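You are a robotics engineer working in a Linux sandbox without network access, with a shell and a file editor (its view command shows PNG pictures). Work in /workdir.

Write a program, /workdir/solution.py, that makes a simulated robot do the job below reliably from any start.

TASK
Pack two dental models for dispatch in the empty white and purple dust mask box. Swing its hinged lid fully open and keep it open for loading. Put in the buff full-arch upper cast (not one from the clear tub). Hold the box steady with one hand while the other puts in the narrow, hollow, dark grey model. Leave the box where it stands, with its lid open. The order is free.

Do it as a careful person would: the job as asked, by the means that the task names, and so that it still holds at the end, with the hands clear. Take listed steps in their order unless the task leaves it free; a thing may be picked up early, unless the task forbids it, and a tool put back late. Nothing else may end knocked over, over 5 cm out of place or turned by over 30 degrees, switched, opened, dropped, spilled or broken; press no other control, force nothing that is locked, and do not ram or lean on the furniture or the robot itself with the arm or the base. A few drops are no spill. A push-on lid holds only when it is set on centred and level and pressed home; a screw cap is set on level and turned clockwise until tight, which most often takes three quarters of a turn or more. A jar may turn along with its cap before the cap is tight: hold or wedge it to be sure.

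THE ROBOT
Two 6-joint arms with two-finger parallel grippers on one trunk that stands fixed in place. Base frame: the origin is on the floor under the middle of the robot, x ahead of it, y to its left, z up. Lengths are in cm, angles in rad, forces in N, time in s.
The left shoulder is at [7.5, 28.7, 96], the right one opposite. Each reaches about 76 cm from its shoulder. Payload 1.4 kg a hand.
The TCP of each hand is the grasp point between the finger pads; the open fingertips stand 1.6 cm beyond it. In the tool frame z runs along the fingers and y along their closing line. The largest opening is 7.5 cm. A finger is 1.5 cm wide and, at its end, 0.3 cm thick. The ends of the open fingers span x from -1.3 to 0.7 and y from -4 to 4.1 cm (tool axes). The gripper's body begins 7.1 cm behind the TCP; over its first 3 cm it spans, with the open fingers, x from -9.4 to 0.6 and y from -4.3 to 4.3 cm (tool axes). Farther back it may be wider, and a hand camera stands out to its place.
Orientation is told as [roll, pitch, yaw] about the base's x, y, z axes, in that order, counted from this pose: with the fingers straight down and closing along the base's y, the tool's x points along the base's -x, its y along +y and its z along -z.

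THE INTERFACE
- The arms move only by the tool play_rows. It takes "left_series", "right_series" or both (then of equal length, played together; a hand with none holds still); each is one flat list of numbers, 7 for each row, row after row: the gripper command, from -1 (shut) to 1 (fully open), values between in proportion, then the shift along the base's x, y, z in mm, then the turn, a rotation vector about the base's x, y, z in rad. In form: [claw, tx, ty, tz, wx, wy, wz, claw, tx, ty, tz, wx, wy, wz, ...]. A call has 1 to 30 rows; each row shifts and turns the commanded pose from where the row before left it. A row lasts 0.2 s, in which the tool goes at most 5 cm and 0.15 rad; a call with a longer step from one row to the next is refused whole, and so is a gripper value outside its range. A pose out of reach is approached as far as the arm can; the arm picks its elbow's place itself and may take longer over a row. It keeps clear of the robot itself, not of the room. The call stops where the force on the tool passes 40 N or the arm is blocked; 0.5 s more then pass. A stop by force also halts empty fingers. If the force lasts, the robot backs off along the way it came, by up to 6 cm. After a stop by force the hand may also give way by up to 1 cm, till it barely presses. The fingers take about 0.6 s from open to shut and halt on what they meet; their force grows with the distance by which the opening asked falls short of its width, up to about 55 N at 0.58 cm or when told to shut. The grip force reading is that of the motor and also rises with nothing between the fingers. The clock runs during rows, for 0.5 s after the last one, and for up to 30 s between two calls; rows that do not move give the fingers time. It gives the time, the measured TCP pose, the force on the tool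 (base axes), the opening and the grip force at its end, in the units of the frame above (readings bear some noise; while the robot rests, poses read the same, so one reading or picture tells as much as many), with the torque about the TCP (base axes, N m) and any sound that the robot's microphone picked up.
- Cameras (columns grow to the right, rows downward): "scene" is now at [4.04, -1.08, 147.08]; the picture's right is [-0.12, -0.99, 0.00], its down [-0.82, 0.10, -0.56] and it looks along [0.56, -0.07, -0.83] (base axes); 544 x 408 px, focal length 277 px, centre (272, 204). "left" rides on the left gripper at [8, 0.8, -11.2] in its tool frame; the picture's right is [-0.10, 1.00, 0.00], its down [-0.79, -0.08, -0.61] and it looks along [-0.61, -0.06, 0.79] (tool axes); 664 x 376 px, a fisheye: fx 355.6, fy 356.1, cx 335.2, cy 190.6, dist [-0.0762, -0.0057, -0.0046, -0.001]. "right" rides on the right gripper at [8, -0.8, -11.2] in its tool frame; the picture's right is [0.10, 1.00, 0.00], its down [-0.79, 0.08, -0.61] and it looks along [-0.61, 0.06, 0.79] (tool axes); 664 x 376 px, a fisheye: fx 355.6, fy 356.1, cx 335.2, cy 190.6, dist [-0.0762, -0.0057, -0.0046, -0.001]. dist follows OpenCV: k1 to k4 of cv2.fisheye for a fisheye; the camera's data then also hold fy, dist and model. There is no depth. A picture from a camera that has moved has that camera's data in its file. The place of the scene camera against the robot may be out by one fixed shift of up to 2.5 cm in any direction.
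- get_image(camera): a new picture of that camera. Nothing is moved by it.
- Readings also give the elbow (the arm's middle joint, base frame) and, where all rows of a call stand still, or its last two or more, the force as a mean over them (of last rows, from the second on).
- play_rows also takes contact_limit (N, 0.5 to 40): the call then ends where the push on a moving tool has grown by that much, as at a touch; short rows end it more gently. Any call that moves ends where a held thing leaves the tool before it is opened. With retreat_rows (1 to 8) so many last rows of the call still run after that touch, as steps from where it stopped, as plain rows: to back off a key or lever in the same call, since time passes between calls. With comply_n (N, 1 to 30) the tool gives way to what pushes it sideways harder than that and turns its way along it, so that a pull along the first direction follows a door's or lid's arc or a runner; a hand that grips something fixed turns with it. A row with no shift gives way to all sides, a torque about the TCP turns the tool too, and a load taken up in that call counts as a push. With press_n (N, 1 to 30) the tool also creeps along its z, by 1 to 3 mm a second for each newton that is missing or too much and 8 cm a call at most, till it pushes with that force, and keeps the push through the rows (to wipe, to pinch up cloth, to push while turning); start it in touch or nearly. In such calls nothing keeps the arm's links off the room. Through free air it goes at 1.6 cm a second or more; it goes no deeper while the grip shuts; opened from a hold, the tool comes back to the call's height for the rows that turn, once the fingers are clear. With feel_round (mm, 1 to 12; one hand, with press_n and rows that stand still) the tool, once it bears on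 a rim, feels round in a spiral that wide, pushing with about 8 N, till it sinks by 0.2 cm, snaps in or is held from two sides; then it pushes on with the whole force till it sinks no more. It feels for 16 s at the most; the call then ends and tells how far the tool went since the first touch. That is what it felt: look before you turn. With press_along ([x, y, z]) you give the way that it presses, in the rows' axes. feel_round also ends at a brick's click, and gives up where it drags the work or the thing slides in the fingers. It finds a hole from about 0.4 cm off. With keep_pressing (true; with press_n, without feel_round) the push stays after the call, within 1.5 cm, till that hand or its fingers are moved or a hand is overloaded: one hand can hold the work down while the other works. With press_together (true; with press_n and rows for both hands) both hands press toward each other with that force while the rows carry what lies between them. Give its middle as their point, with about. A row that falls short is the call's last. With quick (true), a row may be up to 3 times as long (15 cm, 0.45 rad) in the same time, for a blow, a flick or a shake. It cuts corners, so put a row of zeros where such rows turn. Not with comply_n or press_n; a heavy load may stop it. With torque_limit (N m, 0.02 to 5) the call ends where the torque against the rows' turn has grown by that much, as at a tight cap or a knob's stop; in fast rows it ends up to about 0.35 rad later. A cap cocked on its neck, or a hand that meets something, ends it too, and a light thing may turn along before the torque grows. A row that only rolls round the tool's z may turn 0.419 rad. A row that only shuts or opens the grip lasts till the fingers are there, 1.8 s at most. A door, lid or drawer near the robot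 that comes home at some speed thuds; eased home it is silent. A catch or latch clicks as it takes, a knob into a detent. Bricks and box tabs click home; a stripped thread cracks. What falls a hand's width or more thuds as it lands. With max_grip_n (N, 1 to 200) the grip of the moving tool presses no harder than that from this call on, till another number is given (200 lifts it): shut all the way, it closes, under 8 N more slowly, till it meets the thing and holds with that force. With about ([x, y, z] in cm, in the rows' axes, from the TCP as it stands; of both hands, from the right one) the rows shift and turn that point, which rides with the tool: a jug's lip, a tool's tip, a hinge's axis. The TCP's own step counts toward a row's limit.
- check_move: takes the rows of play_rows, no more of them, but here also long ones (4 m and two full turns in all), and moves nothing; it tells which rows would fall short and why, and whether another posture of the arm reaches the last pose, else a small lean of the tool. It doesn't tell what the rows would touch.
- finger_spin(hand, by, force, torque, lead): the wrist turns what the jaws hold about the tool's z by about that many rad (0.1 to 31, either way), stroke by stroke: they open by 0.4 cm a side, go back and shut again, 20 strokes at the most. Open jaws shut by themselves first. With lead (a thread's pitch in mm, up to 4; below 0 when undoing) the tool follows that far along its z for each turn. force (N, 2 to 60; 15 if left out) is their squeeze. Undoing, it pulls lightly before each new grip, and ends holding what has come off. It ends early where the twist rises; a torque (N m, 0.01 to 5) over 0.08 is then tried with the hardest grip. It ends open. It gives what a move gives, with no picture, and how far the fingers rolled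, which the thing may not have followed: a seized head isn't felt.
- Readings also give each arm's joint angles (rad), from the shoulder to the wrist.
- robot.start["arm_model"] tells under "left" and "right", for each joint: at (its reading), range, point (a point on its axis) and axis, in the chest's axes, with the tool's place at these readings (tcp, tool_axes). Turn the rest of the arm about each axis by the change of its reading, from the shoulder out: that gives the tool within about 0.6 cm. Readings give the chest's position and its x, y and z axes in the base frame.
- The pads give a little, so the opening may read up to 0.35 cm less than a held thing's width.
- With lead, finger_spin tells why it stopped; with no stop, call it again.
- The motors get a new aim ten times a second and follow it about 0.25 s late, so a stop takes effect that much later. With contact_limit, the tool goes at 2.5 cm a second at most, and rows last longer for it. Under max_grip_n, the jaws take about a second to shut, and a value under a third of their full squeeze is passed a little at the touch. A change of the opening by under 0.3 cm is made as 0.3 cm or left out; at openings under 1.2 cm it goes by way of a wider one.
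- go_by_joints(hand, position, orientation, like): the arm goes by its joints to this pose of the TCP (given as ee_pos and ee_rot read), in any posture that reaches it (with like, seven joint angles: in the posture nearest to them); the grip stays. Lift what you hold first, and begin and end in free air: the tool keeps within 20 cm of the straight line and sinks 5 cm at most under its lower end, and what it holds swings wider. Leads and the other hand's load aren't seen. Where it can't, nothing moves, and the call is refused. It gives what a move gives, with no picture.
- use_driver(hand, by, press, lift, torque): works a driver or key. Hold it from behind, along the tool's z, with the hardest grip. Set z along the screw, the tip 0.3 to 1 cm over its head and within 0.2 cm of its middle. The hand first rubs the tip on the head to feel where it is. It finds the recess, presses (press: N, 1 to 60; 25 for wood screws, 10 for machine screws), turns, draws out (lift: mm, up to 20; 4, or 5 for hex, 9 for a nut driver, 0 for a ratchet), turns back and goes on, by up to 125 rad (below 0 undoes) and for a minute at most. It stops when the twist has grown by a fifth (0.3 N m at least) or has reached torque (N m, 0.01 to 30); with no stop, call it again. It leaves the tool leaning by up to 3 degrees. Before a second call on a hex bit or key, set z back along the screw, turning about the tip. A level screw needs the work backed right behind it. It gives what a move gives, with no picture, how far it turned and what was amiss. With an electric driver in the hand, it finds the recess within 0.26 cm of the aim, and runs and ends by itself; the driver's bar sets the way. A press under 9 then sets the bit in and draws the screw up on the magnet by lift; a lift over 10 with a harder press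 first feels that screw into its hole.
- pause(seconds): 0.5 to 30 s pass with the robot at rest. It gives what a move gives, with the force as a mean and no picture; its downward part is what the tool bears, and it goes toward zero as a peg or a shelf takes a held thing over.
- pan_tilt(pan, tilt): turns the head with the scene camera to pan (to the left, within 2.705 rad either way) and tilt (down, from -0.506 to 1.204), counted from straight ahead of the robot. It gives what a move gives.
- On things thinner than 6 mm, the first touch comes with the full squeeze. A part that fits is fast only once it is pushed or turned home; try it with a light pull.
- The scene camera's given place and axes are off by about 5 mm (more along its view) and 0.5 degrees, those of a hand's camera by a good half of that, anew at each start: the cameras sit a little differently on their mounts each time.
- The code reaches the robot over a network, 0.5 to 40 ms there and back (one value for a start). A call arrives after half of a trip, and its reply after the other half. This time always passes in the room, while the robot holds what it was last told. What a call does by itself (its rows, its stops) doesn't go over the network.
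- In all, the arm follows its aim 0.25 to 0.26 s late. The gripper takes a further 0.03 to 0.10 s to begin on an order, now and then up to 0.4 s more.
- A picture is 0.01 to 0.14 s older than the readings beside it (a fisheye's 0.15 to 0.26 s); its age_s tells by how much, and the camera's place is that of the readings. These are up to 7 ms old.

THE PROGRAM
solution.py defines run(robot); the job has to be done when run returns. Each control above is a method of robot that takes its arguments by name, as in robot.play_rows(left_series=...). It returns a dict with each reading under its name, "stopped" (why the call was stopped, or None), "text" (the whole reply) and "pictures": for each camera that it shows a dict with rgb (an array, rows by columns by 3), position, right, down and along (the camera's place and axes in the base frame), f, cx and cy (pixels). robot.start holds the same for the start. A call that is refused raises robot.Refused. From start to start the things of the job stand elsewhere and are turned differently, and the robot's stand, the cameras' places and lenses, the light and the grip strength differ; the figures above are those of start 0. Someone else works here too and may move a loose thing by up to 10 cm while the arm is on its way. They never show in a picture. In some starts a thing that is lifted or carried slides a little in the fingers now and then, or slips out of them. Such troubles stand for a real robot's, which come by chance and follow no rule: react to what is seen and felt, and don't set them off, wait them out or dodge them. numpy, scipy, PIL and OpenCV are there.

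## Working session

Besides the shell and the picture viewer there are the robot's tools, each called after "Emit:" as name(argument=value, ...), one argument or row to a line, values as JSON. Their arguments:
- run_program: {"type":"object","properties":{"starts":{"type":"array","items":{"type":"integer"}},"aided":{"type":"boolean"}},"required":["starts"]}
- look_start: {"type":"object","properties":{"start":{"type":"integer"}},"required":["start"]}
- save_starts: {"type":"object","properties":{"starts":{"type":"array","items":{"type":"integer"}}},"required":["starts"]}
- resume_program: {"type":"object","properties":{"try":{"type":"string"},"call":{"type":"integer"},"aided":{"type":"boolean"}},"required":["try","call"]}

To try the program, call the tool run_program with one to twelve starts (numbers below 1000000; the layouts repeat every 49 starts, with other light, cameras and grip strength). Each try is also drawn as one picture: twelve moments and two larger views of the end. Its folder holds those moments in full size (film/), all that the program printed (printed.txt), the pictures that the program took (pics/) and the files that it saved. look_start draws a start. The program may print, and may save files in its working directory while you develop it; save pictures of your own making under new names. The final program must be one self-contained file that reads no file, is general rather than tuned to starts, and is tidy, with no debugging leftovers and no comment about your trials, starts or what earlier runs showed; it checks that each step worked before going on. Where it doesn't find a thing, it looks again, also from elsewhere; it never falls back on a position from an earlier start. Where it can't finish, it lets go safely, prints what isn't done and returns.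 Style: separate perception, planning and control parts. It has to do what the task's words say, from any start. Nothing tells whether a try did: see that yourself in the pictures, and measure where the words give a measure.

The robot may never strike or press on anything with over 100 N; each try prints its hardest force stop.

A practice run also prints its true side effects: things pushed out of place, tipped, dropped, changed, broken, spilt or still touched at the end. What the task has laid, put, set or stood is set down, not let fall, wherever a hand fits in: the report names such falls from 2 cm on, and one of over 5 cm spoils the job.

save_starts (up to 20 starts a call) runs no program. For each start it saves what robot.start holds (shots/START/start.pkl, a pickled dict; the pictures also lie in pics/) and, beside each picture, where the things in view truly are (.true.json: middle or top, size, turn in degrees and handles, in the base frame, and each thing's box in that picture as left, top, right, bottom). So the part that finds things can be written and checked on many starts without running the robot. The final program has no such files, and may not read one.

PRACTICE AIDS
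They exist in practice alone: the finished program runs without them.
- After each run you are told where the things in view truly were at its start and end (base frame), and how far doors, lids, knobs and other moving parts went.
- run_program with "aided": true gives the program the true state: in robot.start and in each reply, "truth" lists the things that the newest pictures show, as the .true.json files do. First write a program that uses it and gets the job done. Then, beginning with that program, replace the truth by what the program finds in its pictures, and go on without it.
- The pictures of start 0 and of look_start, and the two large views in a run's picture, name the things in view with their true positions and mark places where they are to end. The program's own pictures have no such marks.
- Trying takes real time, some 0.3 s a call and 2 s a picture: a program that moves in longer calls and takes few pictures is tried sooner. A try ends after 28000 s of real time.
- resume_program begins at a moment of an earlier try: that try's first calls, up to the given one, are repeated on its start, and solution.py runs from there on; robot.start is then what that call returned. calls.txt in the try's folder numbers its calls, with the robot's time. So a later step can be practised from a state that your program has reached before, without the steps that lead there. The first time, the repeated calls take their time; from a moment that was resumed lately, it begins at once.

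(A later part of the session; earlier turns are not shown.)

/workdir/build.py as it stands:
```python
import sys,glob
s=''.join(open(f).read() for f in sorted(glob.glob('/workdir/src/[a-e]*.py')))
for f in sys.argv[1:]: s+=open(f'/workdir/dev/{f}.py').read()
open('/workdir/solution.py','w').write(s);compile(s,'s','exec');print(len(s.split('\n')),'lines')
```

```bash
cd /workdir && cat src/d_control.py && cat dev/hooks.py && cat lg.sh
```

```text
# =====================================================================================
# Control: the arms follow ways in joint space, each joint led by its friction
# =====================================================================================

JOINT_FRICTION = np.radians([0.16, 0.0, 0.29, 0.22, 0.26, 0.2])
FRICTION_PER_CM_OF_REACH = np.radians([0.0, 0.0125, 0.0, 0.0, 0.0, 0.0])
ROWS_PER_CALL = 30


class Setback(Exception):
    """A step did not work out."""


class Arm:
    """What one arm was last told, and how its joints trail that. Its joint angles are as the motors read them."""

    def __init__(self, side, joints):
        self.side, self.claw = side, 1.0
        self.restart(joints)

    def restart(self, joints):
        self.aim, self.heading = joints, np.zeros(6)

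    def lead(self, joints):
        """How far the command must be ahead of the joints for them to get there."""
        reach = np.linalg.norm((pose_at(self.side, joints)[0] - SHOULDER[self.side])[:2])
        return (JOINT_FRICTION + FRICTION_PER_CM_OF_REACH * reach) * self.heading

    def rows(self, way):
        """One row for each posture of a way after its first."""
        aims, passed = [self.aim], way[0]
        for joints in way[1:]:
            moved = np.abs(joints - passed) > 0.002
            self.heading, passed = np.where(moved, np.sign(joints - passed), self.heading), np.where(moved, joints, passed)
            aims.append(joints + self.lead(joints))
        self.aim = aims[-1]
        places, axes = pose_at(self.side, np.array(aims))
        return np.hstack([10 * np.diff(places, axis=0), turn_between(axes[:-1], axes[1:])])

    def learn(self, joints):
        """Correct the record of the command by where a free motion came to rest."""
        self.aim = (self.aim + joints + self.lead(joints)) / 2


class Body:
    """The robot's arms, grippers and cameras. Its joints and poses are the true ones, as far as they are known."""

    def __init__(self, robot):
        self.robot, self.reading = robot, robot.start
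        self.arms = {side: Arm(side, self.read_joints(side)) for side in SIDES}
        self.biases = {side: Bias(side) for side in SIDES}
        self.mounts = {}

    def read_joints(self, side):
        return np.delete(np.array(self.reading[f"{side}_joint angles"], float), 2)

    def joints(self, side):
        return self.read_joints(side) + self.biases[side].local

    def pose(self, side):
        return pose_at(side, self.joints(side))

    def gap(self, side):
        return float(self.reading[f"{side}_finger_gap"])

    def view(self, camera):
        picture = self.robot.get_image(camera=camera)["pictures"][camera]
        arms = [arm_bulk(side, self.joints(side), round(self.gap(side))) for side in SIDES if side != camera]
        if camera not in SIDES:
            return View(picture, arms)
        tool = (np.array(self.reading[f"{camera}_ee_pos"], float),
                Rotation.from_euler("xyz", self.reading[f"{camera}_ee_rot"]).as_matrix() @ FINGERS_DOWN)
        hand = tool, self.read_joints(camera), self.gap(camera)
        if camera not in self.mounts:
            self.mounts[camera] = mount_shift(View(picture, arms, *hand))
        return View(picture, arms, *hand, self.mounts[camera])

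    def turn_head(self, pan, tilt):
        self.reading = self.robot.pan_tilt(pan=pan, tilt=tilt)

    def _play(self, rows, **options):
        """Play rows of the hands together, splitting any that is too long. A stop resets the commands of both."""
        longest = np.max([np.maximum(np.linalg.norm(part[:, :3], axis=1) / 48, np.linalg.norm(part[:, 3:], axis=1) / 0.145)
                          for part in rows.values()], 0)
        pieces = np.maximum(np.ceil(longest), 1).astype(int)
        series = {side: np.insert((part / pieces[:, None]).repeat(pieces, 0), 0, self.arms[side].claw, axis=1)
                  for side, part in rows.items()}
        for begin in range(0, pieces.sum(), ROWS_PER_CALL):
            call = {f"{side}_series": part[begin:begin + ROWS_PER_CALL].ravel().tolist() for side, part in series.items()}
            self.reading = self.robot.play_rows(**call, **options)
            if self.reading["stopped"]:
                break
        astray = any(np.abs(self.arms[side].aim - self.read_joints(side)).max() > 0.2 for side in rows)
        if self.reading["stopped"] or astray:
            for side in SIDES if self.reading["stopped"] else rows:
                self.arms[side].restart(self.read_joints(side))
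            raise Setback(self.reading["stopped"] or "an arm fell short of its aim")

    def follow(self, ways, pace=3.5, free=True):
        """Move along ways given as equally many postures for each side, at a pace in cm a row, gently at both ends."""
        knots = np.arange(len(next(iter(ways.values()))))
        fine = np.linspace(0, knots[-1], 40 * knots[-1] + 1)

        def postures(side, at):
            return np.stack([np.interp(at, knots, column) for column in np.array(ways[side]).T], 1)

        travel = np.zeros(len(fine) - 1)
        for side in ways:
            place, axes = pose_at(side, postures(side, fine))
            travel = np.max([travel, np.linalg.norm(np.diff(place, axis=0), axis=1),
                             28 * np.linalg.norm(turn_between(axes[:-1], axes[1:]), axis=1)], 0)
        done = np.cumsum(travel)
        effort = np.concatenate([[0], np.cumsum(travel / np.minimum(pace, 0.6 + 0.3 * np.minimum(done, done[-1] - done)) + 1e-9)])
        at = np.interp(np.linspace(0, effort[-1], int(effort[-1]) + 2), effort, fine)
        self._play({side: self.arms[side].rows(postures(side, np.append(at, at[-1])) - self.biases[side].local) for side in ways})
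        for side in ways if free else ():
            self.arms[side].learn(self.read_joints(side))

    def set_gap(self, gaps, force=200, rows=2):
        """Open or shut fingers to these gaps, pressing no harder than force."""
        for side, gap in gaps.items():
            self.arms[side].claw = 2 * gap / FULL_GAP - 1
        self._play({side: np.zeros((rows, 6)) for side in gaps}, max_grip_n=force)

# ---- dev hooks
import pickle,time,traceback
np.set_printoptions(precision=2,suppress=True,linewidth=200)
LOG=open('log.txt','w');G={'n':0,'truth':{},'calls':0,'job':None}
def log(*a):
    _print(f"[{G['calls']}]",*a,file=LOG);LOG.flush()
def _truth(o):
    for t in o.get('truth') or []: G['truth'][t['name']]=t
class _Robot:
    def __init__(s,r): s.r=r;s.start=r.start;s.Refused=r.Refused;_truth(r.start)
    def __getattr__(s,n):
        def f(**k):
            o=getattr(s.r,n)(**k);G['calls']+=1;_truth(o)
            ex=[l for l in o.get('text','').split('\n') if l and not l.startswith(('time','left','right','chest','head','truth'))]
            ex+=[l for l in o.get('text','').split('\n') if 'short' in l and l not in ex]
            if n=='play_rows' and (ex or o['stopped']): log('  NOTE',str(ex)[:300],o['stopped'])
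            if G.get('watch') and n=='play_rows': log('   lift',tb(),G['truth']['dust mask box']['centre'][2],o['left_ee_pos'],o['right_ee_pos'])
            if n=='get_image':
                G['n']+=1;c=k['camera'];j=G['job']
                pickle.dump(dict(cam=o['pictures'][c],name=c,read={k:v for k,v in j.body.reading.items() if k not in('pictures','truth')},truth=dict(G['truth']),
                  box=None if j.box is None else (j.box.x,j.box.y,j.box.yaw,j.box.lid),head=(j.head_offset.shift,j.head_offset.turn),bias={h:(b.overall,b.local,b.covariance) for h,b in j.body.biases.items()},mounts=j.body.mounts,things={k.name:v for k,v in j.things.items()}),open(f"snap{G['n']:02d}_{c}.pkl",'wb'))
            return o
        return f
def tb():
    b=G['truth'].get('dust mask box');l=G['truth'].get('dust mask box lid')
    return f"TRUE {b['centre'][:2]} {b['yaw']} t{b['tilt']} lid {l['now']}" if b and l else ''
def fb(b): return f"box {b.x:.1f} {b.y:.1f} {np.degrees(b.yaw):.0f} lid {np.degrees(b.lid):.0f}"
def fo(j,h): return f"{np.degrees(j.body.biases[h].local).round(1)}"
def wrap(owner,name,after):
    old=getattr(owner,name) if owner else globals()[name]
    def new(*a,**k):
        t=time.time();r=old(*a,**k);m=after(r,*a,**k)
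        if m: log(name,m,f'({time.time()-t:.0f}s)')
        return r
    setattr(owner,name,new) if owner else globals().__setitem__(name,new)
_fit=BoxFitter.fit
def fit(s,*a,**k):
    r=_fit(s,*a,**k);G.setdefault('fits',[]).append(r);return r
BoxFitter.fit=fit
def lastfits():
    F=G.pop('fits',[]);F=sorted(F,key=lambda s:-s.support*s.share)[:2];return ' '.join(f'<{f.support:.0f} {f.share:.2f} l{np.degrees(f.box.lid):.0f}>' for f in F)
def tt(shape):
    t=G['truth'].get({CAST:'buff upper cast',MODEL:'hollow printed model'}[shape]);return f"TRUE {t['centre']} {t['yaw']} t{t['tilt']}" if t else ''
def fp(p): return f"{p[0].round(1)} {np.degrees(np.arctan2(p[1][1,0],p[1][0,0])):.0f} up{p[1][2,2]:.1f}"
def fth(j): return ' '.join(k.name[0]+fp(p) for k,p in j.things.items())
wrap(Worker,'calibrate',lambda r,j:f"{fb(j.box)} {tb()} L{fo(j,'left')} R{fo(j,'right')} H{j.head_offset.shift} {lastfits()} "+fth(j))
wrap(Worker,'survey',lambda r,j:f"#{G['n']} {fb(j.box)} {tb()} {lastfits()} {fth(j)} | {tt(CAST)} {tt(MODEL)}")
wrap(Worker,'sight_box',lambda r,j,side,*a,**k:f"#{G['n']} {side[0]} {fb(j.box)} {tb()} {fo(j,side)} d{pose_at(side,j.body.joints(side))[0]-pose_at(side,j.body.read_joints(side)+G.get('pb',{}).get(side,0))[0]} {lastfits()}")
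wrap(Worker,'sight_thing',lambda r,j,side,shape,*a:f"#{G['n']} {side[0]} {r} {fp(j.things[shape]) if r else ''} {tt(shape)}")
wrap(Worker,'sight_closely',lambda r,j,side,shape,*a:f"#{G['n']} {side[0]} {r} {fp(j.things[shape]) if r else ''} {tt(shape)}")
wrap(Worker,'sight_in_box',lambda r,j,side,shape,*a:f"#{G['n']} {side[0]} {r} {fp(j.things[shape]) if r else ''} {tt(shape)} {tb()} {lastfits()}")
wrap(None,'plan_roles',lambda r,room,shape,*a:f"{shape.name} {r.side[0]} {r.cost:.1f} "+(f"{'pinch' if r.hold.gap else 'press'} {r.hold.cost:.1f}" if r.hold else ''))
wrap(Job,'steady',lambda r,j,*a:tb())
_print=print
def print(*a): log('PRINT',*a,lastfits(),tb());_print(*a)
JL=[]
_pl=Body._play
def pl(s,rows,**k):
    q0={h:s.read_joints(h) for h in rows}
    try: _pl(s,rows,**k)
    finally:
        for h in rows: JL.append((G['calls'],h,q0[h],s.arms[h].aim.copy(),s.read_joints(h),s.arms[h].heading.copy(),np.zeros(6),len(rows[h])))
Body._play=pl
_cr=Job.crack_lid
def cr(s):
    G['crack']=True
    try: _cr(s)
    finally: G['crack']=False
Job.crack_lid=cr
_fo=Body.follow
def fol(s,ways,pace=3.5,free=True):
    global ROWS_PER_CALL
    G['watch']=G.get('crack') and pace in(.9,.7)
    if G['watch'] and SPLIT: ROWS_PER_CALL=2
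    try: _fo(s,ways,pace,free)
    finally: ROWS_PER_CALL=30;G['watch']=False
Body.follow=fol
SPLIT=False
wrap(None,'plan_path',lambda r,room,side,*a:r[1]>1 and f"{side[0]} cost {r[1]:.1f}")
wrap(None,'plan_look',lambda r,room,side,*a,**k:r[1]>3 and f"{side[0]} cost {r[1]:.1f}")
wrap(None,'plan_crack',lambda c,*a:f"{c.cost:.2f} ang {np.degrees(c.angle):.0f} "+' '.join(f"{k.point[:2].round(1)} b{np.degrees(np.arcsin(k.away[2])):.0f}" for k in c.contacts.values()))
wrap(None,'plan_stroke',lambda c,*a:f"{c.side[0]} {c.cost:.2f} ->{np.degrees(c.angle):.0f}")
for n in('plan_transfer',): wrap(None,n,lambda c,room,side,shape,*a,**k:f"{side[0]} {shape.name} {c.cost:.2f} fall {c.fall:.1f} at {fp(compose(c.place.pose,c.held))}")
wrap(None,'plan_holds',lambda H,*a:' '.join(f"{'pinch' if h.gap else 'press'} {h.cost:.1f} {h.move.pose[0][:2].round()}" for h in H[:3]))
wrap(Body,'set_gap',lambda r,b,gaps,force=200,*a:force<100 and ' '.join(f"{h[0]} gap {b.gap(h)} F {b.reading[h+'_grasp_force']}" for h in gaps))
def _ferr(r,b,ways,pace=0,free=True):
    E={h:tip_of(b.pose(h))-tip_of(pose_at(h,w[-1])) for h,w in ways.items()}
    if VERBOSE or (not free and G.get('crack')) or max(np.linalg.norm(e) for e in E.values())>1.0: return ' '.join(f"{h[0]} {e}" for h,e in E.items())
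wrap(Body,'follow',_ferr)
VERBOSE=False
_de=Worker.descend
def de(s,side,move,*steps):
    E=[];g=Worker.glide
    def gl(j,goals,*a,**k): g(j,goals,*a,**k);E.append(tip_of(j.body.pose(side))-tip_of(goals[side]))
    Worker.glide=gl
    try: _de(s,side,move,*steps)
    finally: Worker.glide=g;log('descend',side[0],' '.join(str(e.round(1)) for e in E))
Worker.descend=de
wrap(Worker,'bear_on',lambda r,j,m,f:' '.join(f"{h[0]} {r[h]:.1f} {tip_of(j.body.pose(h))-tip_of(v.at(r[h]))}" for h,v in m.items()))
_ti=Bias.take_in
def ti(s,*a): G.setdefault('pb',{})[s.side]=s.local;_ti(s,*a)
Bias.take_in=ti
_sg=Body.set_gap
def sg(s,gaps,force=200,rows=2):
    shot=force<100 and SHOTS
    if shot: s.view(*gaps)
    _sg(s,gaps,force,rows)
    if shot: s.view(*gaps);log('  shots',G['n']-1,G['n'],tt(CAST),tt(MODEL))
Body.set_gap=sg
SHOTS=True
_init=Job.__init__
def init(s,r): _init(s,r);G['job']=s
Job.__init__=init
_run=run
def run(robot):
    try: _run(_Robot(robot))
    except Exception:
        log(traceback.format_exc());print(traceback.format_exc()[-600:])
    pickle.dump(JL,open('joints.pkl','wb'))
    log('END',G['job'].body.reading['time'])
wrap(None,'bars_the_holder',lambda r,*a:r and 'STEADY FIRST')
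#!/bin/bash
# lg.sh run [pattern-to-drop]
sed -E 's/ \([0-9]+s\)$//; s/TRUE /T/g; s/  +/ /g; s/\[ /[/g; s/sight_/s_/; s/plan_/p_/; s/\.0([], ])/\1/g' runs/$1/log.txt | grep -Ev "${2:- follow |lift|p_transfer|p_holds}" | cut -c1-${3:-210}
```

```bash
cd /workdir && python build.py hooks && for s in 82 99 79 77 108; do echo == $s; ./lg.sh 028_start$s 'XXXX' 200 | tail -9; done
```

```text
2375 lines
== 82
[24] follow r [0.01 -0.12 0.22]
[25] follow r [0.07 -0.15 0.22]
[26] follow r [0.08 -0.18 0.18]
[26] bear_on l -0.3 [0.57 0.51 0.35] r -1.5 [-0.65 -0.52 0.29]
[28] forces [8.2, 0.2, -1.7] [-5.9, -4.4, 2.8] T[69.3, 6.7] -56 t0 lid -0.0
[29] lift T[69.2, 6.7] -56 t0 lid 12.1 77.4 [69.82, 16.06, 80.2] [59.3, 12.15, 84.44]
[29] follow l [0.48 0.3 0.39] r [0.08 -0.01 0.25]
[30] lift T[69.2, 6.7] -56 t0 lid 12 77.4 [71.1, 16.96, 80.97] [57.34, 11.06, 84.69]
[30] END 104.7
== 99
[23] follow l [-0.24 -0.14 -0.01]
[24] follow l [-0.43 -0.21 -0.02]
[25] follow l [-0.6 -0.36 -0.01]
[25] bear_on l -1.2 [-0.6 -0.36 -0.01] r -0.3 [0.6 0.04 0.88]
[27] forces [-7.3, 1.9, 2.5] [7.2, 0.2, -1.5] T[62, -0.4] -89 t0 lid -0.0
[28] lift T[62.1, -0.5] -87 t0 lid 9.3 77.4 [57.13, -7.05, 83.14] [67.43, -7.75, 81.96]
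[28] follow l [-0.47 -0.2 -0.54] r [0.51 0.15 1.01]
[29] lift T[62.1, -0.5] -87 t0 lid 10.2 77.4 [54.5, -6.26, 83.61] [68.74, -7.97, 82.74]
[29] END 96.1
== 79
[25] follow l [-0.23 0.02 0.02] r [0.6 -0.03 0.83]
[26] follow l [-0.45 -0.05 0. ]
[27] follow l [-0.61 -0.05 -0.03]
[27] bear_on l -0.9 [-0.61 -0.05 -0.03] r -0.3 [0.75 -0.04 0.94]
[29] forces [-5.9, 1.8, 2.9] [9, 1.7, -1.1] T[60.7, 4.6] -89 t0 lid -0.0
[30] lift T[60.7, 4.6] -89 t1 lid 8.4 77.5 [55.26, -1.81, 83.86] [66.22, -2.21, 81.74]
[30] follow l [-0.83 0.01 -0.89] r [0.67 0.01 0.95]
[31] lift T[60.7, 4.6] -88 t0 lid 10.3 77.4 [53.16, -1.11, 84.6] [67.37, -2.11, 82.67]
[31] END 107.7
== 77
[28] follow r [-0.33 0.17 -0.08]
[29] follow r [-0.47 0.11 -0.14]
[30] follow r [-0.66 0.2 -0.18]
[30] bear_on l -0.6 [0.74 0.19 0.71] r -1.5 [-0.66 0.2 -0.18]
[32] forces [8.1, -1, -1.3] [-7.5, -3.2, 2.5] T[61.2, 4.2] -91 t0 lid -0.0
[33] lift T[61.3, 4.3] -92 t2 lid 20.3 77.5 [66.9, 11.7, 81.24] [56.77, 8.01, 83.28]
[33] follow l [0.87 0.12 0.85] r [-0.62 0.26 -0.34]
[34] lift T[61.3, 4.3] -91 t0 lid 20.2 77.4 [67.94, 12.11, 82.23] [53.98, 7.05, 83.43]
[34] END 137.7
== 108
[24] follow l [0.11 0.49 0.03] r [0.22 -0.53 -0.2 ]
[25] follow l [0.32 0.72 0.22] r [0.42 -0.91 -0.04]
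[26] follow l [0.34 1.1 0.1 ]
[26] bear_on l -1.8 [0.34 1.1 0.1 ] r -1.5 [0.42 -0.91 -0.04]
[28] forces [-9.2, 4, 1.8] [-7.9, -2.8, 2.1] T[69.2, 1.1] 92 t0 lid -0.0
[29] lift T[67.5, 0.9] 93 t0 lid 18.1 77.4 [69.13, 11.08, 84.39] [70.22, -9.54, 83.08]
[29] follow l [0.09 0.7 -0.34] r [0.36 -0.71 -0.32]
[30] lift T[67.4, 0.8] 93 t0 lid 20.8 77.4 [68.86, 14.01, 84.63] [70.29, -12.27, 83.45]
[30] END 95.8
```

```bash
cd /workdir && sed -n 318,336p src/c_plan.py; sed -n 1,30p src/a_geom.py
```

```text
        own = dict(zip(SIDES, (rows[:, 1:7], rows[:, 7:])))
        points = {side: edge_point(edges[side], own[side][:, 0] * (EDGES[edges[side]][2] - 0.7)) for side in SIDES}
        cost, contacts, bulks = shortfall(angle, 0.7, 0.3) * 0.5 + 3.2 * by_ends + 2.5 * failures[pair], {}, []
        for side in SIDES:
            _, depth, down = own[side][:, :3].T
            normal, point = EDGES[edges[side]][0], points[side]
            axes = to_box[1] @ room.axes(side, carried(room.box.pose, point), own[side][:, 3:])
            pose, slope, overlap = lean_on_edge(point, normal, axes, depth)
            away = normal * np.cos(slope)[:, None] + UP * np.sin(slope)[:, None]
            press = unit(points[OTHER[side]] - point)
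            cost = cost + overlap + shortfall((EDGES[edges[side]][2] - 0.7) * (1 - np.abs(own[side][:, 0])), 1.0, 0.1)
            if edges[side] == "hinge":
                press = unit(press - UP * down[:, None])
                cost += shortfall(slope, 0.2, 0.0) + shortfall(angle_between(press, -away), 0.3, 0.65) + 0.3 * down ** 2
            else:
                cost += shortfall(slope, 0.2 if by_ends else 0.27, 0.1) + shortfall(angle_between(press + 0.1 * UP, -away), 0.42, 0.75)
            if by_ends:
                last_slope = lean_on_edge(point, normal, about(0, angle) @ axes, depth)[1]
                cost += shortfall(HALF_WIDTH - point[:, 1], 6.0, 3.0) + shortfall(np.maximum(slope, last_slope), 0.22, 0.6)
"""Pack two dental models into the dust mask box.

The lid lies flush on the box, so one hand backs the box while a finger of the other drags the
lid's edge up; a fingertip then swings the lid to its stop. The cast is set down inside, and the
dark model follows while the other hand pinches the box by its wall.

Parts: geometry, perception, planning, control, and the job that joins them.
Lengths are in cm and angles in rad. A pose is a pair (position, rotation matrix).
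"""
from dataclasses import dataclass, replace
from functools import cached_property, lru_cache, partial

import cv2
import numpy as np
from scipy import ndimage
from scipy.linalg import block_diag
from scipy.spatial import ConvexHull
from scipy.spatial.transform import Rotation

# =====================================================================================
# Geometry: the arms, the hand and the things of the job
# =====================================================================================

SIDES = ("left", "right")
OTHER = {"left": "right", "right": "left"}
JOINT_SIGN = {"left": -1.0, "right": 1.0}
SHOULDER = {"left": np.array([6.0, 30.0, 96.0]), "right": np.array([6.0, -30.0, 96.0])}
SHOULDER_OFFSET, UPPER_ARM, FOREARM, WRIST_LINK, FOREARM_BEND = 2.0, 26.4, 25.225, 7.4, 1.811
WRIST_IN_TOOL = np.array([-4.4, 0.0, -16.63])
JOINT_LOW = np.array([-2.583, -1.536, 0.035, -1.536, 0.035, -2.059])
```

Emit:
run_program(
  starts=[61,62,63,82,99,79,108,77,78,80,81,83],
  aided=true,
)

```text
start 61: the program ran to its end; ended at 614 s after 167 calls; force stops 0; side effects: none; picture: runs/029_start61/film.png
truly, at the start (base frame, cm): dust mask box lid middle [62.9, -4.1, 80.9], turned to -0.0 degrees (shut 0.0, open 110.0); buff upper cast middle [44.8, -15.9, 75.4], turned -65.0 degrees; dust mask box middle [62.9, -4.1, 77.4], turned 33.0 degrees; hollow printed model middle [42.4, 9.5, 75.4], turned -120.0 degrees; small base former middle [54.2, 23.7, 75.6], turned -90.0 degrees
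truly, at the end (base frame, cm): dust mask box lid middle [59.6, 1.0, 85.1], turned to 110.0 degrees (shut 0.0, open 110.0); buff upper cast middle [60.6, -5.2, 75.8], turned -140.0 degrees; dust mask box middle [63.3, -4.1, 77.4], turned 36.0 degrees; hollow printed model middle [64.8, -3.1, 75.8], turned -161.0 degrees; handpiece middle [48.4, 49.8, 75.3], turned 53.0 degrees; collet ring middle [48.8, 49.4, 75.3], turned to 0.0 degrees (shut 0.0, open 60.0)
truly, parts that move: dust mask box lid turns from 0 (shut) to 110 (open) degrees: -0 at the start, -0 to 110 on the way, 110 at the end; collet ring turns from 0 (shut) to 60 (open) degrees: 0 at the start, 0 to 0 on the way, 0 at the end
Setback: an arm fell short of its aim
Setback: an arm fell short of its aim
Setback: the dark model has been moved

start 62: the program ran to its end; ended at 474 s after 135 calls; force stops 0; side effects: none; picture: runs/029_start62/film.png
truly, at the start (base frame, cm): dust mask box lid middle [58.5, -2.1, 80.9], turned to -0.0 degrees (shut 0.0, open 110.0); buff upper cast middle [41.7, -28.2, 75.4], turned -17.0 degrees; dust mask box middle [58.5, -2.1, 77.4], turned -146.0 degrees; hollow printed model middle [39.9, 15.5, 75.4], turned 44.0 degrees; small base former middle [49.2, 28.8, 75.6], turned -90.0 degrees
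truly, at the end (base frame, cm): dust mask box lid middle [62.4, -8.1, 85.1], turned to 110.0 degrees (shut 0.0, open 110.0); buff upper cast middle [58.4, -3.2, 75.8], turned -150.0 degrees; dust mask box middle [59.0, -2.8, 77.4], turned -147.0 degrees; hollow printed model middle [63.9, -0.6, 77.9], turned 14.0 degrees; handpiece middle [43.4, 54.8, 75.3], turned 53.0 degrees; collet ring middle [43.8, 54.4, 75.3], turned to 0.0 degrees (shut 0.0, open 60.0); microfibre cloth middle [50.2, -52.2, 74.3], its own corners [[37.8, -41.5, 74.3], [39.2, -63.8, 74.4], [61.9, -62.5, 74.3], [60.4, -40.2, 74.4]], 100% lying open
truly, parts that move: dust mask box lid turns from 0 (shut) to 110 (open) degrees: -0 at the start, -0 to 110 on the way, 110 at the end; collet ring turns from 0 (shut) to 60 (open) degrees: 0 at the start, 0 to 0 on the way, 0 at the end

start 63: the program ran to its end; ended at 441 s after 126 calls; force stops 0; side effects: none; picture: runs/029_start63/film.png
truly, at the start (base frame, cm): dust mask box lid middle [65.9, 0.5, 80.9], turned to -0.0 degrees (shut 0.0, open 110.0); buff upper cast middle [52.3, -28.6, 75.4], turned -40.0 degrees; dust mask box middle [65.9, 0.5, 77.4], turned -50.0 degrees; hollow printed model middle [56.1, 16.6, 75.4], turned 138.0 degrees
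truly, at the end (base frame, cm): dust mask box lid middle [71.5, 4.8, 85.1], turned to 110.0 degrees (shut 0.0, open 110.0); buff upper cast middle [64.7, 1.9, 75.7], turned -143.0 degrees; dust mask box middle [66.7, 0.8, 77.4], turned -50.0 degrees; hollow printed model middle [62.2, 6.0, 75.8], turned -49.0 degrees
truly, parts that move: dust mask box lid turns from 0 (shut) to 110 (open) degrees: -0 at the start, -0 to 110 on the way, 110 at the end; collet ring turns from 0 (shut) to 60 (open) degrees: 0 at the start, 0 to 0 on the way, 0 at the end

start 82: the program ran to its end; ended at 691 s after 201 calls; force stops 0; side effects: none; picture: runs/029_start82/film.png
truly, at the start (base frame, cm): dust mask box lid middle [69.2, 6.5, 80.9], turned to -0.0 degrees (shut 0.0, open 110.0); buff upper cast middle [56.1, -20.5, 75.4], turned 18.0 degrees; dust mask box middle [69.2, 6.5, 77.4], turned -55.0 degrees; hollow printed model middle [46.4, 10.0, 75.4], turned -85.0 degrees; small base former middle [59.2, 28.8, 75.6], turned -90.0 degrees
truly, at the end (base frame, cm): dust mask box lid middle [75.1, 9.9, 85.1], turned to 110.0 degrees (shut 0.0, open 110.0); buff upper cast middle [69.4, 5.8, 75.8], turned 85.0 degrees; dust mask box middle [69.9, 6.4, 77.4], turned -56.0 degrees; hollow printed model middle [66.8, 10.6, 75.8], turned -108.0 degrees
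truly, parts that move: dust mask box lid turns from 0 (shut) to 110 (open) degrees: -0 at the start, -0 to 110 on the way, 110 at the end
Setback: the buff cast has been moved

start 99: the program ran to its end; ended at 491 s after 146 calls; force stops 0; side effects: none; picture: runs/029_start99/film.png
truly, at the start (base frame, cm): dust mask box lid middle [61.9, -0.2, 80.9], turned to -0.0 degrees (shut 0.0, open 110.0); buff upper cast middle [37.8, -6.8, 75.4], turned -133.0 degrees; dust mask box middle [61.9, -0.2, 77.4], turned -90.0 degrees; hollow printed model middle [56.9, 14.9, 75.4], turned -53.0 degrees; small base former middle [49.2, 33.8, 75.6], turned -90.0 degrees
truly, at the end (base frame, cm): dust mask box lid middle [69.0, 0.1, 85.1], turned to 110.0 degrees (shut 0.0, open 110.0); buff upper cast middle [63.9, -0.4, 75.8], turned 102.0 degrees; dust mask box middle [62.7, 0.0, 77.4], turned -88.0 degrees; hollow printed model middle [63.2, 4.5, 77.3], turned 37.0 degrees; fine bur middle [37.0, 66.5, 75.0], turned 54.0 degrees; handpiece middle [43.4, 59.8, 75.3], turned 53.0 degrees; collet ring middle [43.8, 59.4, 75.3], turned to 0.0 degrees (shut 0.0, open 60.0); microfibre cloth middle [50.2, -47.2, 74.3], its own corners [[37.8, -36.5, 74.3], [39.2, -58.8, 74.4], [61.9, -57.5, 74.3], [60.4, -35.2, 74.4]], 100% lying open; sponge middle [38.0, -75.0, 75.6]; premolar denture tooth middle [47.3, 63.3, 74.3], turned -40.0 degrees; pink wax rod middle [47.8, 62.8, 74.2], turned -141.0 degrees; small base former middle [49.2, 33.8, 75.6], turned -90.0 degrees; white cast scrap middle [54.2, 40.6, 76.7], turned -66.0 degrees
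truly, parts that move: dust mask box lid turns from 0 (shut) to 110 (open) degrees: -0 at the start, -0 to 110 on the way, 110 at the end; collet ring turns from 0 (shut) to 60 (open) degrees: 0 at the start, 0 to 0 on the way, 0 at the end

start 79: the program ran to its end; ended at 507 s after 153 calls; force stops 0; side effects: none; picture: runs/029_start79/film.png
truly, at the start (base frame, cm): dust mask box lid middle [60.7, 4.8, 80.9], turned to -0.0 degrees (shut 0.0, open 110.0); buff upper cast middle [41.5, -4.9, 75.4], turned 79.0 degrees; dust mask box middle [60.7, 4.8, 77.4], turned -90.0 degrees; hollow printed model middle [43.9, 25.0, 75.4], turned -116.0 degrees; small base former middle [54.2, 33.8, 75.6], turned -90.0 degrees
truly, at the end (base frame, cm): dust mask box lid middle [67.5, 5.4, 85.1], turned to 110.0 degrees (shut 0.0, open 110.0); buff upper cast middle [62.6, 1.0, 75.8], turned -147.0 degrees; dust mask box middle [61.2, 5.2, 77.4], turned -88.0 degrees; hollow printed model middle [61.6, 7.4, 75.8], turned -80.0 degrees; handpiece middle [48.4, 59.8, 75.3], turned 53.0 degrees; collet ring middle [48.8, 59.4, 75.3], turned to 0.0 degrees (shut 0.0, open 60.0)
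truly, parts that move: dust mask box lid turns from 0 (shut) to 110 (open) degrees: -0 at the start, -0 to 110 on the way, 110 at the end; collet ring turns from 0 (shut) to 60 (open) degrees: 0 at the start, 0 to 0 on the way, 0 at the end

start 108: the program ran to its end; ended at 686 s after 198 calls; force stops 0; side effects: mask box top was pushed out of place; picture: runs/029_start108/film.png
truly, at the start (base frame, cm): dust mask box lid middle [68.9, 1.1, 80.9], turned to -0.0 degrees (shut 0.0, open 110.0); buff upper cast middle [49.3, -6.6, 75.4], turned -1.0 degrees; dust mask box middle [68.9, 1.1, 77.4], turned 93.0 degrees; hollow printed model middle [48.8, 11.3, 75.4], turned 138.0 degrees
truly, at the end (base frame, cm): dust mask box lid middle [56.2, -1.6, 85.1], turned to 109.7 degrees (shut 0.0, open 110.0); buff upper cast middle [60.7, 1.8, 75.8], turned 23.0 degrees; dust mask box middle [62.2, 0.1, 77.4], turned 106.0 degrees; hollow printed model middle [62.5, 5.1, 77.5], turned -11.0 degrees; handpiece middle [48.4, 59.8, 75.3], turned 53.0 degrees; collet ring middle [48.8, 59.4, 75.3], turned to 0.0 degrees (shut 0.0, open 60.0)
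truly, parts that move: dust mask box lid turns from 0 (shut) to 110 (open) degrees: -0 at the start, -0 to 110 on the way, 109.7 at the end; collet ring turns from 0 (shut) to 60 (open) degrees: 0 at the start, 0 to 0 on the way, 0 at the end
Setback: the dark model has been moved

start 77: the program ran to its end; ended at 689 s after 202 calls; force stops 0; side effects: none; picture: runs/029_start77/film.png
truly, at the start (base frame, cm): dust mask box lid middle [61.0, 4.0, 80.9], turned to -0.0 degrees (shut 0.0, open 110.0); buff upper cast middle [39.0, -7.7, 75.4], turned -5.0 degrees; dust mask box middle [61.0, 4.0, 77.4], turned -90.0 degrees; hollow printed model middle [43.3, 26.1, 75.4], turned 135.0 degrees; small base former middle [54.2, 28.7, 75.6], turned -90.0 degrees; white cast scrap middle [59.2, 35.6, 76.7], turned -66.0 degrees; yellow cast scrap middle [62.8, 34.5, 77.4], turned -121.0 degrees; yellow cast scrap middle [64.5, 32.4, 77.8], turned -130.0 degrees; blue impression tray middle [65.1, 37.1, 78.2], turned 139.0 degrees; yellow upper cast middle [63.5, 33.3, 75.7], turned 33.0 degrees; yellow cast scrap middle [62.2, 39.4, 77.2], turned -146.0 degrees; yellow cast scrap middle [64.1, 39.4, 78.4], turned -157.0 degrees; clear tub middle [65.4, 36.5, 77.4], turned -148.0 degrees; collet ring middle [48.8, 54.4, 75.3], turned to 0.0 degrees (shut 0.0, open 60.0); handpiece middle [48.4, 54.8, 75.3], turned 53.0 degrees
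truly, at the end (base frame, cm): dust mask box lid middle [67.0, 5.0, 85.1], turned to 110.0 degrees (shut 0.0, open 110.0); buff upper cast middle [60.8, 0.9, 75.8], turned 73.0 degrees; dust mask box middle [60.7, 4.6, 77.4], turned -87.0 degrees; hollow printed model middle [60.9, 7.4, 75.8], turned -84.0 degrees; fine bur middle [42.0, 61.5, 75.0], turned 54.0 degrees; handpiece middle [48.4, 54.8, 75.3], turned 53.0 degrees; collet ring middle [48.8, 54.4, 75.3], turned to 0.0 degrees (shut 0.0, open 60.0)
truly, parts that move: dust mask box lid turns from 0 (shut) to 110 (open) degrees: -0 at the start, -0 to 110 on the way, 110 at the end; collet ring turns from 0 (shut) to 60 (open) degrees: 0 at the start, 0 to 0 on the way, 0 at the end
Setback: stopped in row 7 (left hand): the held thing left the tool; the commanded pose is now the measured one
Setback: stopped in row 7 (left hand): the held thing left the tool; the commanded pose is now the measured one

start 78: the program ran to its end; ended at 492 s after 145 calls; force stops 0; side effects: none; picture: runs/029_start78/film.png
truly, at the start (base frame, cm): dust mask box lid middle [50.1, 1.5, 80.9], turned to -0.0 degrees (shut 0.0, open 110.0); buff upper cast middle [47.7, -31.7, 75.4], turned 9.0 degrees; dust mask box middle [50.1, 1.5, 77.4], turned -81.0 degrees; hollow printed model middle [58.3, 19.6, 75.4], turned -86.0 degrees; small base former middle [54.2, 28.7, 75.6], turned -90.0 degrees; white cast scrap middle [59.2, 35.6, 76.7], turned -66.0 degrees
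truly, at the end (base frame, cm): dust mask box lid middle [54.7, 2.9, 85.1], turned to 110.0 degrees (shut 0.0, open 110.0); buff upper cast middle [48.4, 0.0, 75.8], turned 81.0 degrees; dust mask box middle [48.4, 2.4, 77.4], turned -86.0 degrees; hollow printed model middle [48.7, 5.2, 75.8], turned -74.0 degrees; handpiece middle [48.4, 54.8, 75.3], turned 53.0 degrees; collet ring middle [48.8, 54.4, 75.3], turned to 0.0 degrees (shut 0.0, open 60.0)
truly, parts that move: dust mask box lid turns from 0 (shut) to 110 (open) degrees: -0 at the start, -0 to 110 on the way, 110 at the end; collet ring turns from 0 (shut) to 60 (open) degrees: 0 at the start, 0 to 0 on the way, 0 at the end

start 80: the program ran to its end; ended at 401 s after 125 calls; force stops 0; side effects: none; picture: runs/029_start80/film.png
truly, at the start (base frame, cm): dust mask box lid middle [59.3, 6.5, 80.9], turned to -0.0 degrees (shut 0.0, open 110.0); buff upper cast middle [47.7, -27.4, 75.4], turned 153.0 degrees; dust mask box middle [59.3, 6.5, 77.4], turned -78.0 degrees; hollow printed model middle [39.4, 13.9, 75.4], turned 105.0 degrees; small base former middle [54.2, 33.8, 75.6], turned -90.0 degrees
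truly, at the end (base frame, cm): dust mask box lid middle [65.5, 8.0, 85.1], turned to 107.9 degrees (shut 0.0, open 110.0); buff upper cast middle [60.6, 6.9, 75.8], turned 103.0 degrees; dust mask box middle [59.5, 6.9, 77.4], turned -80.0 degrees; hollow printed model middle [58.1, 11.4, 77.1], turned 59.0 degrees; handpiece middle [48.4, 59.8, 75.3], turned 53.0 degrees; collet ring middle [48.8, 59.4, 75.3], turned to 0.0 degrees (shut 0.0, open 60.0)
truly, parts that move: dust mask box lid turns from 0 (shut) to 110 (open) degrees: -0 at the start, -0 to 107.9 on the way, 107.9 at the end; collet ring turns from 0 (shut) to 60 (open) degrees: 0 at the start, 0 to 0 on the way, 0 at the end

start 81: the program ran to its end; ended at 416 s after 126 calls; force stops 0; side effects: none; picture: runs/029_start81/film.png
truly, at the start (base frame, cm): dust mask box lid middle [49.6, -3.4, 80.9], turned to -0.0 degrees (shut 0.0, open 110.0); buff upper cast middle [52.1, -25.2, 75.4], turned -64.0 degrees; dust mask box middle [49.6, -3.4, 77.4], turned 96.0 degrees; hollow printed model middle [35.3, 10.2, 75.4], turned 94.0 degrees; small base former middle [49.2, 23.8, 75.6], turned -90.0 degrees; white cast scrap middle [54.2, 30.6, 76.7], turned -66.0 degrees
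truly, at the end (base frame, cm): dust mask box lid middle [43.3, -3.8, 85.1], turned to 110.0 degrees (shut 0.0, open 110.0); buff upper cast middle [50.2, -5.6, 75.8], turned 39.0 degrees; dust mask box middle [49.5, -3.0, 77.4], turned 98.0 degrees; hollow printed model middle [48.3, 0.6, 75.8], turned 2.0 degrees; handpiece middle [43.4, 49.8, 75.3], turned 53.0 degrees; collet ring middle [43.8, 49.4, 75.3], turned to 0.0 degrees (shut 0.0, open 60.0); microfibre cloth middle [50.2, -57.2, 74.3], its own corners [[37.8, -46.5, 74.3], [39.2, -68.8, 74.4], [61.8, -67.5, 74.3], [60.4, -45.2, 74.4]], 100% lying open
truly, parts that move: dust mask box lid turns from 0 (shut) to 110 (open) degrees: -0 at the start, -0 to 110 on the way, 110 at the end; collet ring turns from 0 (shut) to 60 (open) degrees: 0 at the start, 0 to 0 on the way, 0 at the end

start 83: the program ran to its end; ended at 468 s after 128 calls; force stops 0; side effects: none; picture: runs/029_start83/film.png
truly, at the start (base frame, cm): dust mask box lid middle [69.0, -3.4, 80.9], turned to -0.0 degrees (shut 0.0, open 110.0); buff upper cast middle [45.2, -18.2, 75.4], turned 111.0 degrees; dust mask box middle [69.0, -3.4, 77.4], turned -31.0 degrees; hollow printed model middle [51.5, 12.0, 75.4], turned 163.0 degrees; small base former middle [59.2, 23.7, 75.6], turned -90.0 degrees
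truly, at the end (base frame, cm): dust mask box lid middle [72.4, 2.1, 85.1], turned to 110.0 degrees (shut 0.0, open 110.0); buff upper cast middle [73.1, -4.1, 75.8], turned 53.0 degrees; dust mask box middle [69.3, -3.4, 77.4], turned -29.0 degrees; hollow printed model middle [66.1, -1.5, 75.8], turned -88.0 degrees; handpiece middle [53.4, 49.8, 75.3], turned 53.0 degrees; collet ring middle [53.8, 49.4, 75.3], turned to 0.0 degrees (shut 0.0, open 60.0)
truly, parts that move: dust mask box lid turns from 0 (shut) to 110 (open) degrees: -0 at the start, -0 to 110 on the way, 110 at the end; collet ring turns from 0 (shut) to 60 (open) degrees: 0 at the start, 0 to 0 on the way, 0 at the end
```

```bash
cd /workdir && cp -r src src_bak5 && ./lg.sh 029_start108 ' follow |p_transfer|p_holds|shots|descend' 190
```

```text
[10] calibrate box 68.9 1.1 94 lid 0 T[68.9, 1.1] 93 t0 lid -0 L[0.5 0.4 -0.2 0.6 1.7 0.4] R[-0.2 -0.3 0.8 -1.2 -0.5 -3.7] H[0.25 -0.11 -0.23] <392 0.96 l-0> <389 0.95 l-0> b[49. -6.6 75.3] 
[10] p_crack 3.20 ang 43 [9.2 -1.6] b12 [-9.2 -1.7] b12
[13] s_box #5 l box 68.9 1.1 94 lid 0 T[68.9, 1.1] 93 t0 lid -0 [0.1 0.5 -0.4 1. 1.8 0.6] d[0.04 0.51 -0.08] <80 0.99 l0>
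[16] s_box #6 r box 68.9 1.1 94 lid 0 T[68.9, 1.1] 93 t0 lid -0 [0. -0.9 1.6 -1.6 -0.5 -3.2] d[-0.21 0.29 0.21] <38 0.88 l0>
[26] bear_on l -1.5 [0.15 0.83 0. ] r -1.5 [0.47 -0.94 0.16]
[27] lift T[67.7, 0.9] 94 t0 lid 18.2 77.4 [68.9, 11.13, 83.65] [70.79, -9.56, 83.16]
[28] lift T[67.6, 0.9] 93 t0 lid 19.4 77.4 [68.55, 13.89, 83.85] [70.83, -12.26, 83.47]
[32] survey #7 box 67.6 0.9 94 lid 20 T[67.6, 0.9] 93 t0 lid 19.4 <241 1.03 l16> <241 1.02 l18> b[49.1 -6.6 75.3] -4 up1 d[48.8 11.4 75.3] 138 up1 | T[49.3, -6.6, 75.4] -1 t0 T[48.8, 11.3, 7
[32] p_stroke l 2.18 ->117
[32] p_crack 5.70 ang 41 [9.2 -1.5] b12 [-9.2 -1.9] b12
[34] s_box #8 l box 67.6 0.9 94 lid 20 T[67.6, 0.9] 93 t0 lid 19.4 [-0. 0.6 -0.5 1. 1.5 0.4] d[0.05 0.35 -0.1 ] <71 0.96 l20>
[37] s_box #9 r box 67.6 0.9 94 lid 18 T[67.6, 0.9] 93 t0 lid 19.4 [0.3 -0.9 1.7 -1.8 0.3 -2.6] d[-0.03 0.17 0.01] <82 0.92 l18>
[48] bear_on l -1.8 [0.24 1.36 -0.26] r -1.2 [0.23 -1.1 -0.01]
[49] lift T[66.4, 0.7] 93 t8 lid 33.2 78 [67.58, 11.29, 83.97] [69.5, -9.11, 84.14]
[50] lift T[66.3, 0.8] 93 t0 lid 31.8 77.4 [67.14, 13.85, 84.11] [69.39, -11.21, 84.45]
[53] survey #10 box 66.4 0.8 94 lid 58 T[66.3, 0.8] 93 t0 lid 31.8 <243 1.04 l31> <243 1.04 l37> b[49. -6.5 75.3] -0 up1 d[48.7 11.3 75.3] 139 up1 | T[49.3, -6.6, 75.4] -1 t0 T[48.8, 11.3, 7
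[53] p_stroke l 0.08 ->117
[55] s_box #11 l box 66.4 0.8 94 lid 57 T[66.3, 0.8] 93 t0 lid 31.8 [0.2 0.5 -0.4 1. 1.2 -0.2] d[-0.12 -0.01 0. ] <217 0.71 l57>
[62] survey #12 box 66.1 0.5 94 lid 14 T[66.2, 0.5] 94 t0 lid 13 <250 1.03 l16> <251 1.03 l13> b[48.9 -6.6 75.3] 4 up1 d[48.7 11.3 75.3] 138 up1 | T[49.3, -6.6, 75.4] -1 t0 T[48.8, 11.3, 75.
[62] p_stroke l 3.83 ->117
[62] p_crack 8.20 ang 46 [9.2 -2.2] b12 [-9.2 -1.7] b12
[64] s_box #13 l box 66.1 0.5 94 lid 14 T[66.2, 0.5] 94 t0 lid 13 [-0.1 0.6 -0.6 1.1 1.4 0.3] d[0.03 0.23 -0.08] <78 0.96 l14>
[66] s_box #14 r box 66.1 0.5 94 lid 14 T[66.2, 0.5] 94 t0 lid 13 [0.3 -1.2 2.3 -2.2 0.7 -2.4] d[-0.12 0. -0.04] <208 0.83 l14>
[77] bear_on l -1.8 [0.1 1.27 -0.27] r -1.8 [0.44 -1.26 -0.27]
[78] lift T[64.5, 0.3] 95 t5 lid 30.6 77.8 [65.46, 10.77, 84.4] [67.01, -10.09, 83.18]
[79] lift T[64.5, 0.4] 94 t0 lid 31.4 77.4 [65.16, 13.28, 84.83] [66.67, -12.75, 83.46]
[82] survey #15 box 64.4 0.4 95 lid 51 T[64.5, 0.4] 94 t0 lid 31.4 <260 1.06 l30> <259 1.06 l27> b[49. -6.6 75.3] -0 up1 d[48.7 11.2 75.3] 135 up1 | T[49.3, -6.6, 75.4] -1 t0 T[48.8, 11.3, 7
[82] p_stroke l 0.07 ->117
[84] s_box #16 l box 64.4 0.4 95 lid 37 T[64.5, 0.4] 94 t0 lid 31.4 [-0.1 -0.3 0.4 0.7 0.8 -0.1] d[-0.36 0.15 0.28] <293 0.81 l37>
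[91] survey #17 box 62.6 -0.2 103 lid 80 T[62.7, -0.2] 103 t0 lid 81.5 <282 0.81 l-1> <281 0.81 l1> b[49.1 -6.6 75.3] -4 up1 d[48.7 11.4 75.3] 141 up1 | T[49.3, -6.6, 75.4] -1 t0 T[48.8, 11.
[91] p_stroke l 0.05 ->117
[93] s_box #18 l box 62.6 -0.2 103 lid 83 T[62.7, -0.2] 103 t0 lid 81.5 [-0. 0.3 -0.2 1.1 0.9 -0.3] d[-0.1 0.01 0. ] <296 0.86 l83>
[101] survey #19 box 62.4 -0.2 105 lid 110 T[62.5, -0.2] 104 t0 lid 110 <252 0.82 l110> <250 0.81 l110> b[48.8 -6.5 75.3] -1 up1 d[48.6 11.2 75.3] 135 up1 | T[49.3, -6.6, 75.4] -1 t0 T[48.8,
[101] p_roles dark model l 3.3 pinch 1.6
[101] p_roles buff cast l 6.1 
[104] s_thing #20 l True [49.4 -6.8 75.3] -0 up1 T[49.3, -6.6, 75.4] -1 t0
[106] s_closely #21 l True [49. -7. 75.3] 3 up1 T[49.3, -6.6, 75.4] -1 t0
[114] set_gap l gap 5.45 F 34.6
[119] s_box #24 l box 62.4 -0.2 105 lid 110 T[62.5, -0.2] 104 t0 lid 110 [-0. 0.3 -0.4 1.6 1.2 -0.4] d[-0.12 0.14 -0.02] <227 0.70 l111>
[129] set_gap l gap 0 F 0.0
[131] s_in_box #27 l True [61.6 2.2 75.4] 20 up0.9 T[61.3, 2.2, 75.8] 20 t0 T[62.6, 0.1] 103 t0 lid 110 <231 0.72 l110>
[133] s_in_box #28 l True [60.8 2. 75.3] 24 up1 T[61.3, 2.2, 75.8] 20 t0 T[62.6, 0.1] 103 t0 lid 110 <112 0.60 l112>
[136] survey #29 box 62.5 0.1 104 lid 110 T[62.6, 0.1] 103 t0 lid 110 <244 0.80 l110> <243 0.80 l110> d[48.7 11.2 75.3] 137 up1 b[61. 2.4 75.3] 23 up1 | T[61.3, 2.2, 75.8] 20 t0 T[48.8, 11.3
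[136] p_roles dark model l 3.8 pinch 1.6
[139] s_thing #30 l True [48.9 11.2 75.3] 138 up1 T[48.8, 11.3, 75.4] 138 t0
[142] s_closely #31 l False T[54.9, 13.9, 75.4] 139 t0
[145] s_thing #32 l True [55.3 14. 75.3] 140 up1 T[54.9, 13.9, 75.4] 139 t0
[145] PRINT Setback: the dark model has been moved T[62.6, 0.1] 103 t0 lid 110.0
[147] survey #33 box 62.5 0.1 104 lid 110 T[62.6, 0.1] 103 t0 lid 110 <243 0.80 l110> <243 0.80 l109> d[54.9 14. 75.3] 140 up1 b[60.9 2.4 75.3] 23 up1 | T[61.3, 2.2, 75.8] 20 t0 T[54.9, 13.9
[147] p_roles dark model l 4.2 pinch 1.6
[149] s_thing #34 l True [55.1 13.9 75.3] 140 up1 T[54.9, 13.9, 75.4] 139 t0
[153] s_closely #35 l True [54.9 13.9 75.3] 140 up1 T[54.9, 13.9, 75.4] 139 t0
[161] set_gap l gap 3.02 F 15.0
[165] s_box #38 r box 62.5 0.1 104 lid 110 T[62.6, 0.1] 103 t0 lid 110 [0.4 -1.3 2.3 -1.8 0.8 -2.3] d[-0.18 0.05 -0.03] <140 0.73 l109>
[171] set_gap r gap 0.28 F 9.7
[173] steady T[61.9, 0.1] 107 t5 lid 109.6
[177] s_box #42 l box 62.5 -0.1 104 lid 110 T[61.9, 0.1] 107 t5 lid 109.6 [0.1 0.4 -0.4 1.3 1.3 0.1] d[0.04 -0.14 0. ] <171 0.70 l109> <89 0.53 l110>
[187] set_gap l gap 0 F 19.3
[189] s_in_box #45 l True [62.1 5. 75.4] -2 up0.6 T[62.5, 4.7, 78.2] -14 t40 T[62.2, 0.1] 106 t2 lid 109.7 <93 0.59 l110>
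[193] s_in_box #46 l True [62.1 5. 75.4] -2 up0.6 T[62.5, 5.1, 77.5] -11 t38 T[62.2, 0.1] 106 t0 lid 109.7 <91 0.53 l112>
[198] survey #47 box 62.1 0.1 106 lid 110 T[62.2, 0.1] 106 t0 lid 109.7 <246 0.80 l109> <246 0.80 l110> b[60.5 2.3 75.3] 26 up1 d[61.5 5.2 75.4] 0 up0.6 | T[60.7, 1.8, 75.8] 23 t0 T[62.5, 5.
[198] END 686.4
```

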